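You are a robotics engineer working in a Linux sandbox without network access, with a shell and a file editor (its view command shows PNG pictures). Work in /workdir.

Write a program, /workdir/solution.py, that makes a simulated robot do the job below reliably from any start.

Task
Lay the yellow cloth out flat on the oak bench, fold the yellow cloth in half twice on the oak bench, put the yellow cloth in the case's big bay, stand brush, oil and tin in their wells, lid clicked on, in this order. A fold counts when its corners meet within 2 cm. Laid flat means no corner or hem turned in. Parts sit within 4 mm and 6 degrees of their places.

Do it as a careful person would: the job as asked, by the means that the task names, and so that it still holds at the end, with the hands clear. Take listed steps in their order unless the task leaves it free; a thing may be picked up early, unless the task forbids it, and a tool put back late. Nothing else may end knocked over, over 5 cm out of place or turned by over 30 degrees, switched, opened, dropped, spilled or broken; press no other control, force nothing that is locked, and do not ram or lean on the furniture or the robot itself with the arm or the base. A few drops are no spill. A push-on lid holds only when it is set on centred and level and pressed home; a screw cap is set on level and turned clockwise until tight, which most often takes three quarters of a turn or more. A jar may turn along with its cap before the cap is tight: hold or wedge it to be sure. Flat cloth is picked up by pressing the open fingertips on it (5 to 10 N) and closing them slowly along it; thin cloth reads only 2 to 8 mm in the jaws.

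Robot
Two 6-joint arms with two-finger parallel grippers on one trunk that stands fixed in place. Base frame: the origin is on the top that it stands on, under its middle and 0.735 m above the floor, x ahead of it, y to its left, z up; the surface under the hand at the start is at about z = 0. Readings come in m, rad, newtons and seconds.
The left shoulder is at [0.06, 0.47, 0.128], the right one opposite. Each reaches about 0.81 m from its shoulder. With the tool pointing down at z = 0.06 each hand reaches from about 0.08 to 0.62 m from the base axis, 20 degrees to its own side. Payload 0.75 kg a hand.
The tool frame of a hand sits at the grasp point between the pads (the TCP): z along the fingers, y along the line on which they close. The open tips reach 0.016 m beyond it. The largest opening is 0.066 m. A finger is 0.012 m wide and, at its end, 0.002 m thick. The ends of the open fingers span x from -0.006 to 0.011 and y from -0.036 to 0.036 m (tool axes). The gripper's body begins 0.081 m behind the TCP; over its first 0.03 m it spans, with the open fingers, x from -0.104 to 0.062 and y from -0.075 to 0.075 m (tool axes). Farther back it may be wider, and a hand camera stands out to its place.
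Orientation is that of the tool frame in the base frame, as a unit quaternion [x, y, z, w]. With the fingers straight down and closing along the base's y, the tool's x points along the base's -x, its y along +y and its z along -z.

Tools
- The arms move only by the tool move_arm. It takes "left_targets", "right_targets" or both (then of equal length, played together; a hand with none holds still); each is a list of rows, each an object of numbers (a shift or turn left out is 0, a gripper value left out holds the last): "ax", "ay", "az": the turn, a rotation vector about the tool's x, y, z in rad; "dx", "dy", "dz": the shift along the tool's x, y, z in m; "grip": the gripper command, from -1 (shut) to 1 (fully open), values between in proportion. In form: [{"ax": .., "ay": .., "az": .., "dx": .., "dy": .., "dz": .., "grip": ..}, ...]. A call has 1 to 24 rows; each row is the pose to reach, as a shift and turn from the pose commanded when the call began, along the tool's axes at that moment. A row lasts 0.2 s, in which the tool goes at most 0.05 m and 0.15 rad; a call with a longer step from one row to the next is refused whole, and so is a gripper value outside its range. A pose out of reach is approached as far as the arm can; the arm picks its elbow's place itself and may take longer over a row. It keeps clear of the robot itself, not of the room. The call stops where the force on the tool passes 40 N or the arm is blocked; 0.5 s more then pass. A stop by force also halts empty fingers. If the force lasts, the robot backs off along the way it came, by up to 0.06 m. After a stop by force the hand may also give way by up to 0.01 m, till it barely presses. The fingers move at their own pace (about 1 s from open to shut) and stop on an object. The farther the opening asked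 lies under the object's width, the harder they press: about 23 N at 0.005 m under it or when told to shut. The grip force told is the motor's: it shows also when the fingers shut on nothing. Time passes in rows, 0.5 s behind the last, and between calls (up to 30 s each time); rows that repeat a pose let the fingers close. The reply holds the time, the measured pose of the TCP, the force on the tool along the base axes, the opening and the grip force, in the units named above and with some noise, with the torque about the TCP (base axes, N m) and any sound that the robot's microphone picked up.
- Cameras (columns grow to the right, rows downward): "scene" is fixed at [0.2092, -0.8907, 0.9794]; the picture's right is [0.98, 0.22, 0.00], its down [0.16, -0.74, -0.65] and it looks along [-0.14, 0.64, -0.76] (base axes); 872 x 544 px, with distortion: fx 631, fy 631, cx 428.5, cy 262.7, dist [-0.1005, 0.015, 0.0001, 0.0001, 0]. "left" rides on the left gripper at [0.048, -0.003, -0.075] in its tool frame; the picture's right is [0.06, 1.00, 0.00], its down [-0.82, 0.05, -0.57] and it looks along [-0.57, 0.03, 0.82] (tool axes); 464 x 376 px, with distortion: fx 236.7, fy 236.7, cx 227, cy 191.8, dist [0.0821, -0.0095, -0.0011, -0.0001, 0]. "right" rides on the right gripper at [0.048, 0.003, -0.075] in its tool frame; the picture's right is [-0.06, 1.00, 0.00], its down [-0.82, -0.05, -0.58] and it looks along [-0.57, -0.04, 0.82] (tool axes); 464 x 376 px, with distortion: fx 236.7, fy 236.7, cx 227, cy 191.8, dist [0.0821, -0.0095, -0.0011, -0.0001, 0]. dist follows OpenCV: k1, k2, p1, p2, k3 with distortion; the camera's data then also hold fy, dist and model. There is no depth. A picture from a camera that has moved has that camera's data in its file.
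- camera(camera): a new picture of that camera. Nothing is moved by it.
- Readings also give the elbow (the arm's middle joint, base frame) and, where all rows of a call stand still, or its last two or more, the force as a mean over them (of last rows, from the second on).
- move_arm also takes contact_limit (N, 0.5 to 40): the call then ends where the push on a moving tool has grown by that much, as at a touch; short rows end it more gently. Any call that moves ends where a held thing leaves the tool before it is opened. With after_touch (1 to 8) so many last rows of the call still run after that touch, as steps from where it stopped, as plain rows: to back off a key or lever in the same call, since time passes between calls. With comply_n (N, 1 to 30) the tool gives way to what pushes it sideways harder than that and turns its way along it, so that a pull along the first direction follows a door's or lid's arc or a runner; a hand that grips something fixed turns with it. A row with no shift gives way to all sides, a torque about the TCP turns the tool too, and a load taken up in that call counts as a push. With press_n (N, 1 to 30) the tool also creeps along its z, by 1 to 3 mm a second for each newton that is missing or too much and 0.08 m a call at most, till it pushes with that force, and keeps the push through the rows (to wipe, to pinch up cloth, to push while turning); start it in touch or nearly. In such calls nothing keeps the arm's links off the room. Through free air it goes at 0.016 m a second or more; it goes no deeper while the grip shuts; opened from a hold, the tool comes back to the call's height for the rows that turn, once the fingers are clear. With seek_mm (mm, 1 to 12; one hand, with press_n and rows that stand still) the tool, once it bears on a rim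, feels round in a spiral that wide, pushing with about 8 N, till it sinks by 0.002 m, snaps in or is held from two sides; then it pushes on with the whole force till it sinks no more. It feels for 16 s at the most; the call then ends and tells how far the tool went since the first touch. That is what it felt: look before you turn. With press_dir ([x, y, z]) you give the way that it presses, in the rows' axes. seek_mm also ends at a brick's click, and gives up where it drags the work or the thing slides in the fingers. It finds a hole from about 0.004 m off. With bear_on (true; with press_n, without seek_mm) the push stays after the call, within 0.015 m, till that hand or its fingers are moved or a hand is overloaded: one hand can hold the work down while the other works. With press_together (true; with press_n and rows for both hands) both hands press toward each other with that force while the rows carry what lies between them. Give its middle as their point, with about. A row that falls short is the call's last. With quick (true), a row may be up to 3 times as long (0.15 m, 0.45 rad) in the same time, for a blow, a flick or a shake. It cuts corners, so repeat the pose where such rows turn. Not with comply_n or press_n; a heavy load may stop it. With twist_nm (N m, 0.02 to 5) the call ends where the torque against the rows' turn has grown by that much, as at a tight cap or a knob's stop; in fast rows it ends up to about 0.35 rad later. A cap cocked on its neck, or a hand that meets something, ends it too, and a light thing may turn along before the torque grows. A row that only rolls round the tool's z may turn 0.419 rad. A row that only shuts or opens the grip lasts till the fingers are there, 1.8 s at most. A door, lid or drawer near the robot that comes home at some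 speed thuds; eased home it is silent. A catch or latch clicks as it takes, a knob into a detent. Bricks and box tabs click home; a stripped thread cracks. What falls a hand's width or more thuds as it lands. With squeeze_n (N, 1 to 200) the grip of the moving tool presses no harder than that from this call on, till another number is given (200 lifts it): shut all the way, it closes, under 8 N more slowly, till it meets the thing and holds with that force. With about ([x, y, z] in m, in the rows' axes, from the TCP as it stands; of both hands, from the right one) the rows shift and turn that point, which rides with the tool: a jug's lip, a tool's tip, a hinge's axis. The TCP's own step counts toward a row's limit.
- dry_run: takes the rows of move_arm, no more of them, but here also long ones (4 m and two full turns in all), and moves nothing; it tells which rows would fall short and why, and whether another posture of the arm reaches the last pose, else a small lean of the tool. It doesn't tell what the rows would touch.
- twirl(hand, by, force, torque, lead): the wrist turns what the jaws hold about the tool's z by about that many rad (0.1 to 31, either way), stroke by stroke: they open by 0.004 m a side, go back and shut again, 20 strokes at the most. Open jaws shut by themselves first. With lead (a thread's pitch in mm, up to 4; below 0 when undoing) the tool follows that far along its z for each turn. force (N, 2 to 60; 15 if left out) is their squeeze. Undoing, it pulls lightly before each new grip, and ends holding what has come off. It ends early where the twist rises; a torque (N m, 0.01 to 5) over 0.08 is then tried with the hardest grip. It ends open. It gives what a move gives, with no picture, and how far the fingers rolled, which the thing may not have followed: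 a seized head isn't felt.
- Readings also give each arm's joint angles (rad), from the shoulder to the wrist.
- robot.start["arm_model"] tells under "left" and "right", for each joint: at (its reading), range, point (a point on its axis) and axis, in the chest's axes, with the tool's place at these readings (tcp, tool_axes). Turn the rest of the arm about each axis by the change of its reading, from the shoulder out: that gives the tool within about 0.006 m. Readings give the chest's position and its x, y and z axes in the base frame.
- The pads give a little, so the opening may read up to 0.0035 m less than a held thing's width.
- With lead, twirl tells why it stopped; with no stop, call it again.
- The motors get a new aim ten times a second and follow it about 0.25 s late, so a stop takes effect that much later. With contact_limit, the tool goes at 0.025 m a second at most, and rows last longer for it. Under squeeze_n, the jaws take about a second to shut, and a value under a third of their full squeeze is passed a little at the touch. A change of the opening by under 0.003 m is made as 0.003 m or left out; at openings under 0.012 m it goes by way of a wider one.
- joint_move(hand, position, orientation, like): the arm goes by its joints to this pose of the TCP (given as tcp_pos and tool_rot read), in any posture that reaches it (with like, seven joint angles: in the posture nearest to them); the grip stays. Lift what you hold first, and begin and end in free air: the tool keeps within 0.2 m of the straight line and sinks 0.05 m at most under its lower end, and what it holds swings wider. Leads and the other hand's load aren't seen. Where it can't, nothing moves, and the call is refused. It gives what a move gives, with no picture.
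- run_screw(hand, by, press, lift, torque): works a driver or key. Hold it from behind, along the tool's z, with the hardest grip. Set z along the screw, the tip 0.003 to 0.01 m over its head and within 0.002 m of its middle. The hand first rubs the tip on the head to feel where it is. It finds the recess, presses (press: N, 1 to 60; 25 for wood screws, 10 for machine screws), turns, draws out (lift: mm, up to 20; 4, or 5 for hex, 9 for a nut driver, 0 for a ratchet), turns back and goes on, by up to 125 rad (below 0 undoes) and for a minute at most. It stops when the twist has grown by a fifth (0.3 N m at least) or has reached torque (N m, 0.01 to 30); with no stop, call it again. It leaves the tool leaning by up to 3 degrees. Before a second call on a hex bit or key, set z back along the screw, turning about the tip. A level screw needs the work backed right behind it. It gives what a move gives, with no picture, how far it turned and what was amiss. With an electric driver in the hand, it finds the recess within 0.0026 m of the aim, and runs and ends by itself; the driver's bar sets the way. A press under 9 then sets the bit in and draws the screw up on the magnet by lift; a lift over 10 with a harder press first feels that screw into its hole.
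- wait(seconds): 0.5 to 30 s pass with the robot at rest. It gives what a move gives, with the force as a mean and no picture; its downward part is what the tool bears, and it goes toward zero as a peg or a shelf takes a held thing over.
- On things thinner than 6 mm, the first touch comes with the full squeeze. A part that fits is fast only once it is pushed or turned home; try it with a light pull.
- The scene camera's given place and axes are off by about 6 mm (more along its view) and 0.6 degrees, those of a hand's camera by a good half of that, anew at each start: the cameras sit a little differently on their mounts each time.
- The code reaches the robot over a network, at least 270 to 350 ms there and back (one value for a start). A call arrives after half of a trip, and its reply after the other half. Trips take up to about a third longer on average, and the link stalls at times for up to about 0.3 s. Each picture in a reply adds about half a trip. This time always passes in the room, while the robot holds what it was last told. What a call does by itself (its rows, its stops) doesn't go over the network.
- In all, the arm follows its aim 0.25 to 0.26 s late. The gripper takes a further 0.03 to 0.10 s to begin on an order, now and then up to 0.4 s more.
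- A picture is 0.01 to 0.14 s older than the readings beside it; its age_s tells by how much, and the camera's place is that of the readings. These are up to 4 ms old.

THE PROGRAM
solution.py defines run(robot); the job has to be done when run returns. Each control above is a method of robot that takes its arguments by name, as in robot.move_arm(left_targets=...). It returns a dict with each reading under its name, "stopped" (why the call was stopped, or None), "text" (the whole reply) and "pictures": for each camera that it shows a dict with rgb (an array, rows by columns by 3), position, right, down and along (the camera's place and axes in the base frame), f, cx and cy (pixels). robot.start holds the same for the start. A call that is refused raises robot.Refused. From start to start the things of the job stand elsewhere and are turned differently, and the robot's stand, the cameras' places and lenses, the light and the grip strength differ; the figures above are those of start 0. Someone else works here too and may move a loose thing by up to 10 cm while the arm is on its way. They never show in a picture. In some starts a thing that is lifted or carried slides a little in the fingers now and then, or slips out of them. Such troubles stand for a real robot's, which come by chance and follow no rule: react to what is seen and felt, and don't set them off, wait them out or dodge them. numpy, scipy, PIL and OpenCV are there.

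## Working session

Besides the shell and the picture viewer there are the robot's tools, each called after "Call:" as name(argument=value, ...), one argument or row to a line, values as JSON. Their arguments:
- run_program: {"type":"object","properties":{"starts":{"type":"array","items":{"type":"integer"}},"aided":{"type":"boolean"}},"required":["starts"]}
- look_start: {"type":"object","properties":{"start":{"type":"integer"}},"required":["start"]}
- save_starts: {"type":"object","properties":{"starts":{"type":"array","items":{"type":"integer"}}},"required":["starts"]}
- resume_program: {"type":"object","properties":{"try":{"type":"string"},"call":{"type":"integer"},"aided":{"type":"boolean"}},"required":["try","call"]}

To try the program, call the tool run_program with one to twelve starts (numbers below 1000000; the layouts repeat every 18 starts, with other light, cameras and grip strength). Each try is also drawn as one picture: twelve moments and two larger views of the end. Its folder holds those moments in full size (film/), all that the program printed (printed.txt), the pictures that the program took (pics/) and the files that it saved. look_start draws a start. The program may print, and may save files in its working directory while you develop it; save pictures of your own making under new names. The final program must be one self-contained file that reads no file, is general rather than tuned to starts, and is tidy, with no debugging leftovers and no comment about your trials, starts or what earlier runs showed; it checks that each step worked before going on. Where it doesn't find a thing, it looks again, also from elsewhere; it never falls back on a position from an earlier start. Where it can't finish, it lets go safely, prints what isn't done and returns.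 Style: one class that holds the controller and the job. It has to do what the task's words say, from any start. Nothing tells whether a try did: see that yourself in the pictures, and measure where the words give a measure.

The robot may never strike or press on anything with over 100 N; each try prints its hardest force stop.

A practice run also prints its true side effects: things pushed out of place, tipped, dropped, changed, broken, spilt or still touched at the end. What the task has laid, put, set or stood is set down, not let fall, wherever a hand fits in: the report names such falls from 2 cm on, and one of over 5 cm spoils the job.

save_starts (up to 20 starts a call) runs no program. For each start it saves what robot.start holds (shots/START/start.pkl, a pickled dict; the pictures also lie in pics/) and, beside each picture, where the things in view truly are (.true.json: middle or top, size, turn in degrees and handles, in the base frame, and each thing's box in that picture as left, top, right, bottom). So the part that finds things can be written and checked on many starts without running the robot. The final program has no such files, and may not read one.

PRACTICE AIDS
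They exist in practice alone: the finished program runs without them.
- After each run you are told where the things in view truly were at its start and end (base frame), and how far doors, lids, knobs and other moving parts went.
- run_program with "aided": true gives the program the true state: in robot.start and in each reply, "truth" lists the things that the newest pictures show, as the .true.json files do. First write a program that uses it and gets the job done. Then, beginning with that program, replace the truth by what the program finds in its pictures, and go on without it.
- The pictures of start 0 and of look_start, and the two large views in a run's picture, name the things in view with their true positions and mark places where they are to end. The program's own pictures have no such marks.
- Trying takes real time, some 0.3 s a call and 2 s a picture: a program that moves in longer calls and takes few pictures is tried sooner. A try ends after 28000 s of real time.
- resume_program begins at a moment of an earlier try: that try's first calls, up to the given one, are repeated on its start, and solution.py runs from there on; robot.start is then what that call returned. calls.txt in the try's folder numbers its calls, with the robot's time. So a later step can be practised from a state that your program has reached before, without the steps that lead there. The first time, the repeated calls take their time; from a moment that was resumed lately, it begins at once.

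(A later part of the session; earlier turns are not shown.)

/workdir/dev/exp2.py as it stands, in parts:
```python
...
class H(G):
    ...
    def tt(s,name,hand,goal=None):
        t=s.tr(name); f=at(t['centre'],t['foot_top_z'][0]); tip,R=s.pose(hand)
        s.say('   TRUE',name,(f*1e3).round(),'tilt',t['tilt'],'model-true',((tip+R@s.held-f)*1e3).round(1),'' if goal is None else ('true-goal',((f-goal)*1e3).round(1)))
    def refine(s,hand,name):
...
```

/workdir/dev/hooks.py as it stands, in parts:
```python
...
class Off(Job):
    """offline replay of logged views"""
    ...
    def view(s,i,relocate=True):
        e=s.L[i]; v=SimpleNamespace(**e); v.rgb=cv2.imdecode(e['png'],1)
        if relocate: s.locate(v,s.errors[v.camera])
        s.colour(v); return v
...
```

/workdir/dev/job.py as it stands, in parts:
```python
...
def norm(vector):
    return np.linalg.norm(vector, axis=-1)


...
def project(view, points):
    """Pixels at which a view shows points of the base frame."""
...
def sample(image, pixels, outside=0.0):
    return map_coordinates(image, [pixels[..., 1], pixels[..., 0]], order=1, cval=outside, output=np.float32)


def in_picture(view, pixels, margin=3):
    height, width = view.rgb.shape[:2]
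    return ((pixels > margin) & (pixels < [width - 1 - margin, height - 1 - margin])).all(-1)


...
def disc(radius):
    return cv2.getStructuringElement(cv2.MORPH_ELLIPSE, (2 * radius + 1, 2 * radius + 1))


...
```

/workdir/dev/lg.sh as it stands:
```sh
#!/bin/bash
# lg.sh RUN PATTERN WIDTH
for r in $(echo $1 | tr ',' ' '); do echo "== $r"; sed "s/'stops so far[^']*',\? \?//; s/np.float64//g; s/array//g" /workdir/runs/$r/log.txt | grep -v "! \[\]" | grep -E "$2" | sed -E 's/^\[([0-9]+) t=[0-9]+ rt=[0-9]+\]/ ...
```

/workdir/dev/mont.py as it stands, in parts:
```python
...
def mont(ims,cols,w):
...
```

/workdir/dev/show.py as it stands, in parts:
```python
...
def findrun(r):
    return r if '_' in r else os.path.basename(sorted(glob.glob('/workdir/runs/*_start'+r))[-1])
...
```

```bash
cd /workdir; cat > dev/kinks.py <<'E'
import sys; sys.path.insert(0,'/workdir/dev')
from maps import *
ims=[]
for a in sys.argv[1:]:
    run,j=a.split(':'); o=Off(findrun(run)); m=o.maps[int(j)]; V=[o.view(i) for i in m['views']]
    for k,c in enumerate(m['truth']):
        ok=[v for v in V if v.camera!='scene' and in_picture(v,project(v,c),12) and sample(cv2.dilate(v.robot,disc(5)),project(v,c[None]))[0]<.5] or V
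        v=min(ok,key=lambda v:norm(v.pos-c)); u,w=project(v,c); r=int(v.lens[0,0]*0.05/norm(v.pos-c))
        im=cv2.resize(cv2.getRectSubPix(v.rgb[...,::-1].copy(),(2*r,int(2*r*376/464)),(u,w)),(464,376),interpolation=cv2.INTER_CUBIC); cv2.circle(im,(232,188),5,(255,0,0),2); ims.append((im,f'{a.split("start")[-1]} z={c[2]}'))
cv2.imwrite('/workdir/tmp/a.png',mont(ims,8,220))
E
python3 dev/kinks.py 032_start15:2 032_start15:4 032_start15:5 032_start13:2 032_start13:3 032_start7:3 032_start14:1 032_start14:2 032_start7:4 032_start7:5
```

```text
(no output)
```

View /workdir/tmp/a.png

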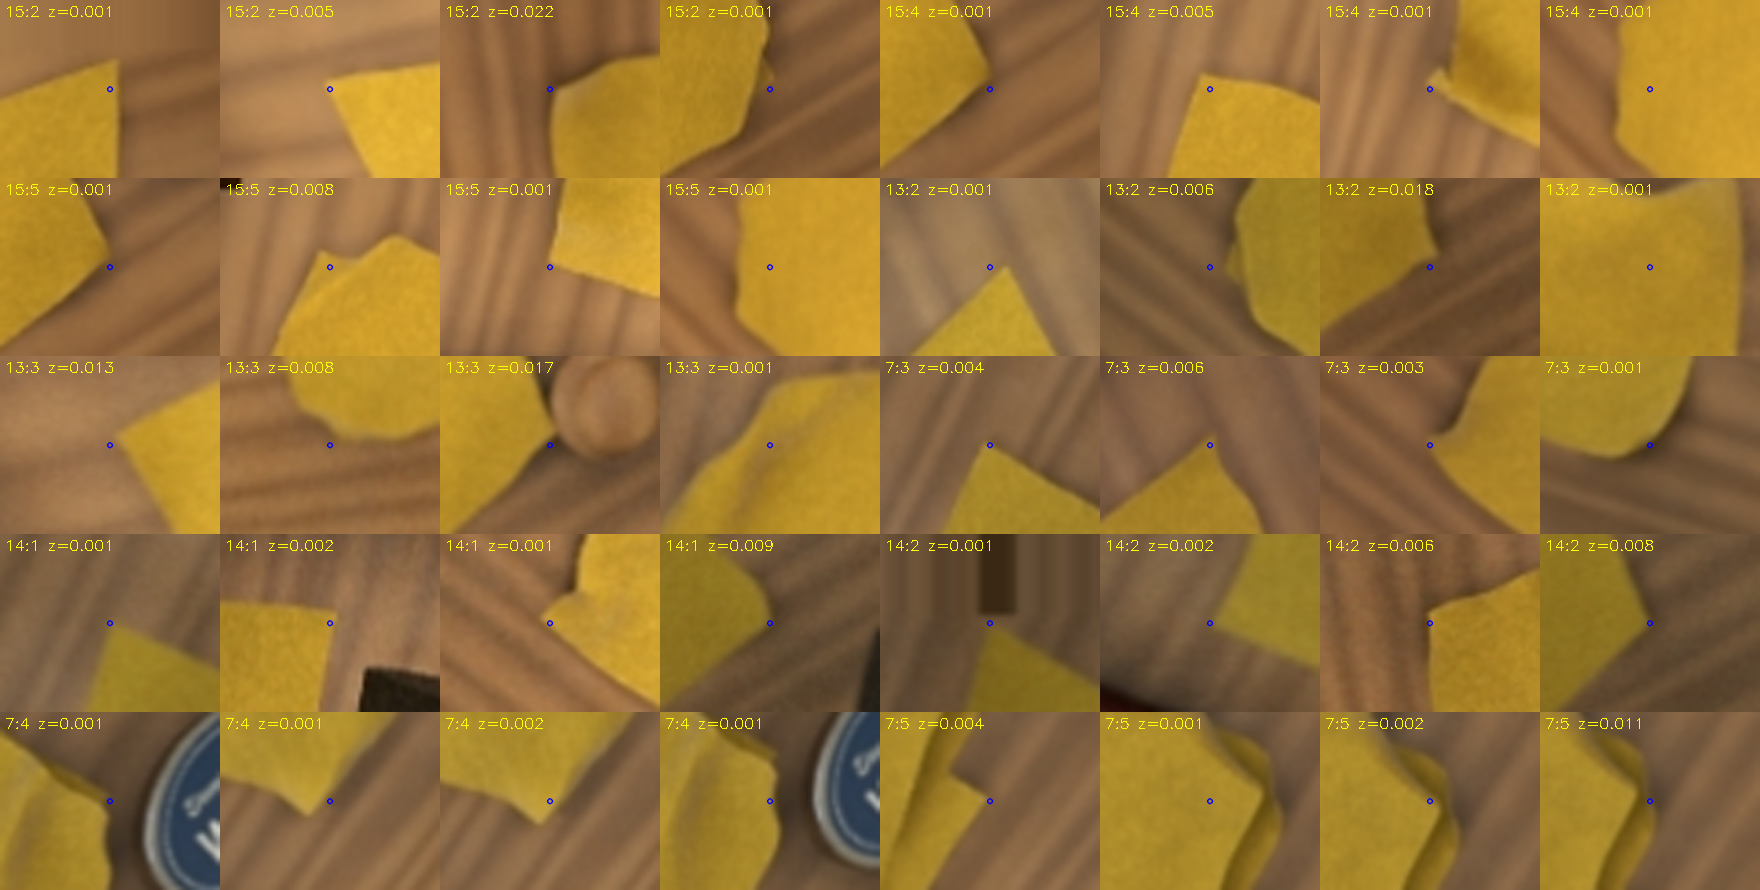

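```bash
cd /workdir; dev/lg.sh 032_start0 "=====|TRUE|rim|\] in |seek|pressed|closed|!|tight|Err" 200 | sed -E 's/ +/ /g; s/model-true/m-t/; s/the readings are from after the stop//' | head -80
```

```text
== 032_start0
49 ===== brush
60 closed left [0.1293 0.339 0.0196] off [ 0.3 -1. -0.4] F [-2.2, 2.1, 1.7] open 0.0403 18.6
62 TRUE brush [126. -90. 6.] tilt 1 m-t [ 2.8 -0.5 4.6] 
64 TRUE brush [126. -91. 0.] tilt 0 m-t [ 3.5 -0.2 3.8] 
66 TRUE brush [126. -91. 0.] tilt 0 m-t [ 4.2 1.5 64.1] 
80 closed right [ 0.1259 -0.0894 0.02 ] off [-0.1 1.6 0. ] F [0.4, -0.7, 1.8] open 0.0403 18.7
85 TRUE brush [ 127. -356. 48.] tilt 1 m-t [ 1.2 -2.8 2.5] ('true-goal', ([-1.7, 2.8, 44. ]))
89 rim right [ 0.1286 -0.357 0.0432] off [ 0.4 0.2 -0.8] F [-3.6, -4.5, -1.5] open 0.0398 16.7
89 TRUE brush [ 127. -357. 20.] tilt 1 m-t [ 2.1 -1.4 3.2] ('true-goal', ([-1.7, 1.8, 16. ]))
90 ! ["right hand out of reach, approached as far as the arm can: row 3 (row 3: the arm would meet the robot's body; short by 0.004 m and 0.0 rad)"]
90 in right [ 0.1287 -0.3564 0.0398] off [0.4 0.8 4.8] F [0.8, -1.6, 7.8] open 0.0398 17.1
90 TRUE brush [ 127. -357. 16.] tilt 2 m-t [ 2.2 -0.8 3.8] ('true-goal', ([-1.7, 1.8, 12. ]))
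91 ! ["right hand out of reach, approached as far as the arm can: row 1, 2, 3 (row 1: the arm would meet the robot's body; short by 0.0 m and 0.0 rad)"]
91 seek right [ 0.128 -0.3573 0.0383] off [-0.3 -0.1 3.3] F [0.9, -1.8, 3.4] open 0.0398 17.1
91 TRUE brush [ 127. -358. 12.] tilt 7 m-t [ 1.5 -0.7 6.3] ('true-goal', ([-1.7, 0.8, 8. ]))
92 ! ["right hand out of reach, approached as far as the arm can: row 1 (row 1: the arm would meet the robot's body; short by 0.0 m and 0.0 rad)"]
92 pressed right [ 0.128 -0.3574 0.0382] off [-0.3 -0.2 3.2] F [-0.3, -2.1, 3.6] open 0.0398 17.2
92 TRUE brush [ 127. -358. 12.] tilt 7 m-t [ 1.5 -0.8 6.2] ('true-goal', ([-1.7, 0.8, 8. ]))
94 TRUE brush [ 127. -361. 8.] tilt 13 m-t [ 2.2 2.8 63.3] ('true-goal', ([-1.7, -2.2, 4. ]))
96 ===== oil
106 closed left [0.3474 0.3833 0.0284] off [-0.6 0.3 -1.6] F [2.3, -1.2, 5.9] open 0.0286 18.2
108 TRUE oil [129. -87. 9.] tilt 1 m-t [-0.4 -1.1 1.7] 
110 TRUE oil [129. -89. 0.] tilt 1 m-t [-1. -0.3 1.9] 
112 TRUE oil [128. -89. 0.] tilt 0 m-t [-0.1 -1.4 74.6] 
126 closed right [ 0.1271 -0.0899 0.0278] off [-0.9 -0.9 -2.2] F [1.0, 7.6, 0.2] open 0.0286 17.8
131 TRUE oil [ 127. -294. 54.] tilt 0 m-t [ 1.9 0. -2.1] ('true-goal', ([-1.6, 1.8, 50. ]))
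133 rim right [ 0.1278 -0.2971 0.0516] off [-0.1 -0.2 -0.2] F [-0.4, 2.0, 3.1] open 0.0286 17.8
133 TRUE oil [ 127. -295. 26.] tilt 0 m-t [ 1.5 -0.9 -2.2] ('true-goal', ([-1.6, 0.8, 22. ]))
134 in right [ 0.1278 -0.2968 0.0435] off [-0.1 0.1 0.7] F [0.6, -0.7, 3.6] open 0.0286 18.5
134 TRUE oil [ 127. -295. 18.] tilt 0 m-t [ 1.5 -0.6 -2.3] ('true-goal', ([-1.6, 0.8, 14. ]))
135 pressed right [ 0.128 -0.2966 0.0374] off [ 0.1 0.2 -5.4] F [2.5, 1.2, 4.3] open 0.0286 18.3
135 TRUE oil [ 127. -295. 12.] tilt 1 m-t [ 1.8 -0.3 -2.4] ('true-goal', ([-1.6, 0.8, 8. ]))
137 TRUE oil [ 127. -295. 5.] tilt 0 m-t [-0.4 -3.7 67.5] ('true-goal', ([-1.6, 0.8, 1. ]))
139 ===== tin
149 closed left [0.319 0.2352 0.0169] off [-0. 0.2 -1.1] F [-2.0, 1.7, 2.7] open 0.0508 17.6
150 TRUE tin [127. -92. 7.] tilt 0 m-t [1.1 1.6 1.8] 
152 TRUE tin [128. -92. 0.] tilt 0 m-t [0.3 1.5 1.4] 
154 TRUE tin [128. -92. 0.] tilt 0 m-t [ 0.8 3.6 26.2] 
166 closed right [ 0.1284 -0.0932 0.0172] off [ 0.4 -1.2 -0.8] F [-0.1, 2.5, -0.1] open 0.0508 18.0
171 TRUE tin [ 126. -226. 52.] tilt 0 m-t [ 2.5 -0.1 -1.9] ('true-goal', ([-2.5, -0.2, 48. ]))
174 rim right [ 0.1277 -0.2271 0.041 ] off [-0.4 -0.1 -0.2] F [1.0, -0.2, 3.9] open 0.0508 18.1
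174 TRUE tin [ 126. -225. 25.] tilt 0 m-t [ 2.1 -0.8 -1.2] ('true-goal', ([-2.5, 0.8, 21. ]))
175 in right [ 0.1272 -0.2265 0.0333] off [-0.9 0.5 1.1] F [2.1, 0.6, 7.1] open 0.0508 17.6
175 TRUE tin [ 126. -225. 18.] tilt 0 m-t [ 1.6 -0.1 -1.9] ('true-goal', ([-2.5, 0.8, 14. ]))
176 pressed right [ 0.1272 -0.2264 0.0329] off [-0.9 0.6 0.7] F [1.2, 0.5, 7.1] open 0.0508 17.8
176 TRUE tin [ 125. -225. 17.] tilt 1 m-t [ 2.6 -0. -1.3] ('true-goal', ([-3.5, 0.8, 13. ]))
178 TRUE tin [ 126. -225. 5.] tilt 16 m-t [-0.1 -2.3 29.1] ('true-goal', ([-2.5, 0.8, 1. ]))
180 ===== lid
192 closed left [0.0929 0.1834 0.0032] off [-3.1 -0.6 0.2] F [-3.0, -0.5, 11.8] open 0.0547 17.6
193 ! ['stopped in row 17 (right hand): the force on the tool passed its limit at 40 N () (hand on the other arm); the com']
193 TRUE lid [123. -65. 98.] tilt 1 m-t [4.9 0.9 0.3] 
195 ! ['stopped in row 12 (left hand): the force on the tool passed its limit at 44 N () (hand on the other arm); the comm']
195 TRUE lid [127. -74. 88.] tilt 1 m-t [4.5 0.6 0.3] 
197 TRUE lid [124. -77. 0.] tilt 0 m-t [ 10.4 -12.7 73.6] 
211 closed right [ 0.121 -0.075 0.0053] off [-3. 2. 2.3] F [-2.4, -6.1, 11.9] open 0.056 18.3
215 TRUE lid [ 125. -220. 60.] tilt 2 m-t [ 3.5 -5.5 -0.8] ('true-goal', ([-3.5, 5.8, 39. ]))
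219 rim right [ 0.1281 -0.2231 0.0382] off [ 1. -0.6 -0.1] F [-1.9, -6.7, 1.3] open 0.056 18.0
219 TRUE lid [ 126. -222. 33.] tilt 2 m-t [ 3.5 -4.6 0. ] ('true-goal', ([-2.5, 3.8, 12. ]))
220 in right [ 0.1303 -0.2206 0.0324] off [3.2 1.9 3.1] F [0.9, -5.5, 17.9] open 0.056 18.1
220 TRUE lid [ 128. -220. 23.] tilt 11 m-t [ 3.7 -4.1 4.2] ('true-goal', ([-0.5, 5.8, 2. ]))
221 ! ['the right tool went since the first touch: [-0.0006, -0.004, -0.0122]', 'heard: snap', 'stopped in row 3 (right hand): it sank and bears again, or is held from two sides; the commanded pose
221 seek right [ 0.1301 -0.2233 0.0195] off [ 3. -0.8 -9.8] F [0.2, 0.1, -0.5] open 0.0538 16.8
221 TRUE lid [ 129. -221. 17.] tilt 19 m-t [ 2.5 -5.6 -2.8] ('true-goal', ([ 0.5, 4.8, -4. ]))
222 ! ['stopped in row 5 (right hand): the force on the tool passed its limit at 48 N (); the commanded pose is now the me']
222 pressed right [ 0.1315 -0.2223 0.018 ] off [ 4.3 0.2 -11.3] F [-0.9, -1.8, 6.1] open 0.0536 16.5
222 TRUE lid [ 130. -221. 17.] tilt 17 m-t [ 3. -4.4 -4.4] ('true-goal', ([ 1.5, 4.8, -4. ]))
224 TRUE lid [ 128. -222. 20.] tilt 0 m-t [ 6.4 -5.6 18. ] ('true-goal', ([-0.5, 3.8, -1. ]))
```

```bash
cd /workdir; ls; ls dev dev/parts; wc -l dev/parts/*; cat solution.py
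```

```text
cache
dev
pics
runs
shots
solution.py
start0
tmp
dev:
__pycache__
build.py
cam.py
casefit.py
exp.py
exp2.py
fake.py
hooks.py
job.py
kin.py
kinks.py
lg.sh
lib.py
maps.py
mont.py
parts
show.py
t1.py
t10.py
t11.py
t12.py
t13.py
t14.py
t15.py
t2.py
t3.py
t4.py
t5.py
t6.py
t7.py
t8.py
t9.py
zoom.py

dev/parts:
00_head.py
10_motion.py
20_calib.py
30_cloth_see.py
40_cloth_do.py
45_fold.py
60_things_do.py
90_work.py
  240 dev/parts/00_head.py
  300 dev/parts/10_motion.py
  280 dev/parts/20_calib.py
  108 dev/parts/30_cloth_see.py
  196 dev/parts/40_cloth_do.py
   71 dev/parts/45_fold.py
  111 dev/parts/60_things_do.py
    3 dev/parts/90_work.py
 1309 total
import sys; sys.path.insert(0,'/workdir/dev')
from exp2 import *
class Exp(H):
    def work(s):
        s.feet={}; [s.tr(n) for n in THINGS]; s.cal(); s.true_feet()
        if here() in (2,3,4,7,13,14,15,20) or here()<0: s.cloth_all()
        if here() in (2,3,4,7,13,14,15,20): return
        s.pic('scene'); s.look_down('left',np.array([.25,.3]),0.3); s.look_down('left',np.array([.1,.25]),0.3)
        cl=s.survey_cloth()
        cands=[np.array([x,y]) for x in np.arange(.13,.43,.02) for y in np.arange(-.11,.1,.02)]
        cands=[c for c in cands if max(norm(c-s.arms[h].shoulder[:2]) for h in HANDS)<.58 and cv2.pointPolygonTest(cl.outline.astype(np.float32),tuple(c),False)<0]
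        spot=max(cands,key=lambda c:min(norm(cl.outline-c).min(),*[norm(f[:2]-c)-.04 for f in s.feet.values()])); s.say('spot',spot,norm(cl.outline-spot).min())
        if here() in (1,6): THINGS['brush'].hold=.04; THINGS['brush'].width=.03
        for n in THINGS:
            s.say('=====',n); s.shift('left',n,spot); s.ck('shifted'); s.seat(n)
        s.park('right'); s.pic('scene')
def run(robot): launch(Exp,robot)
```

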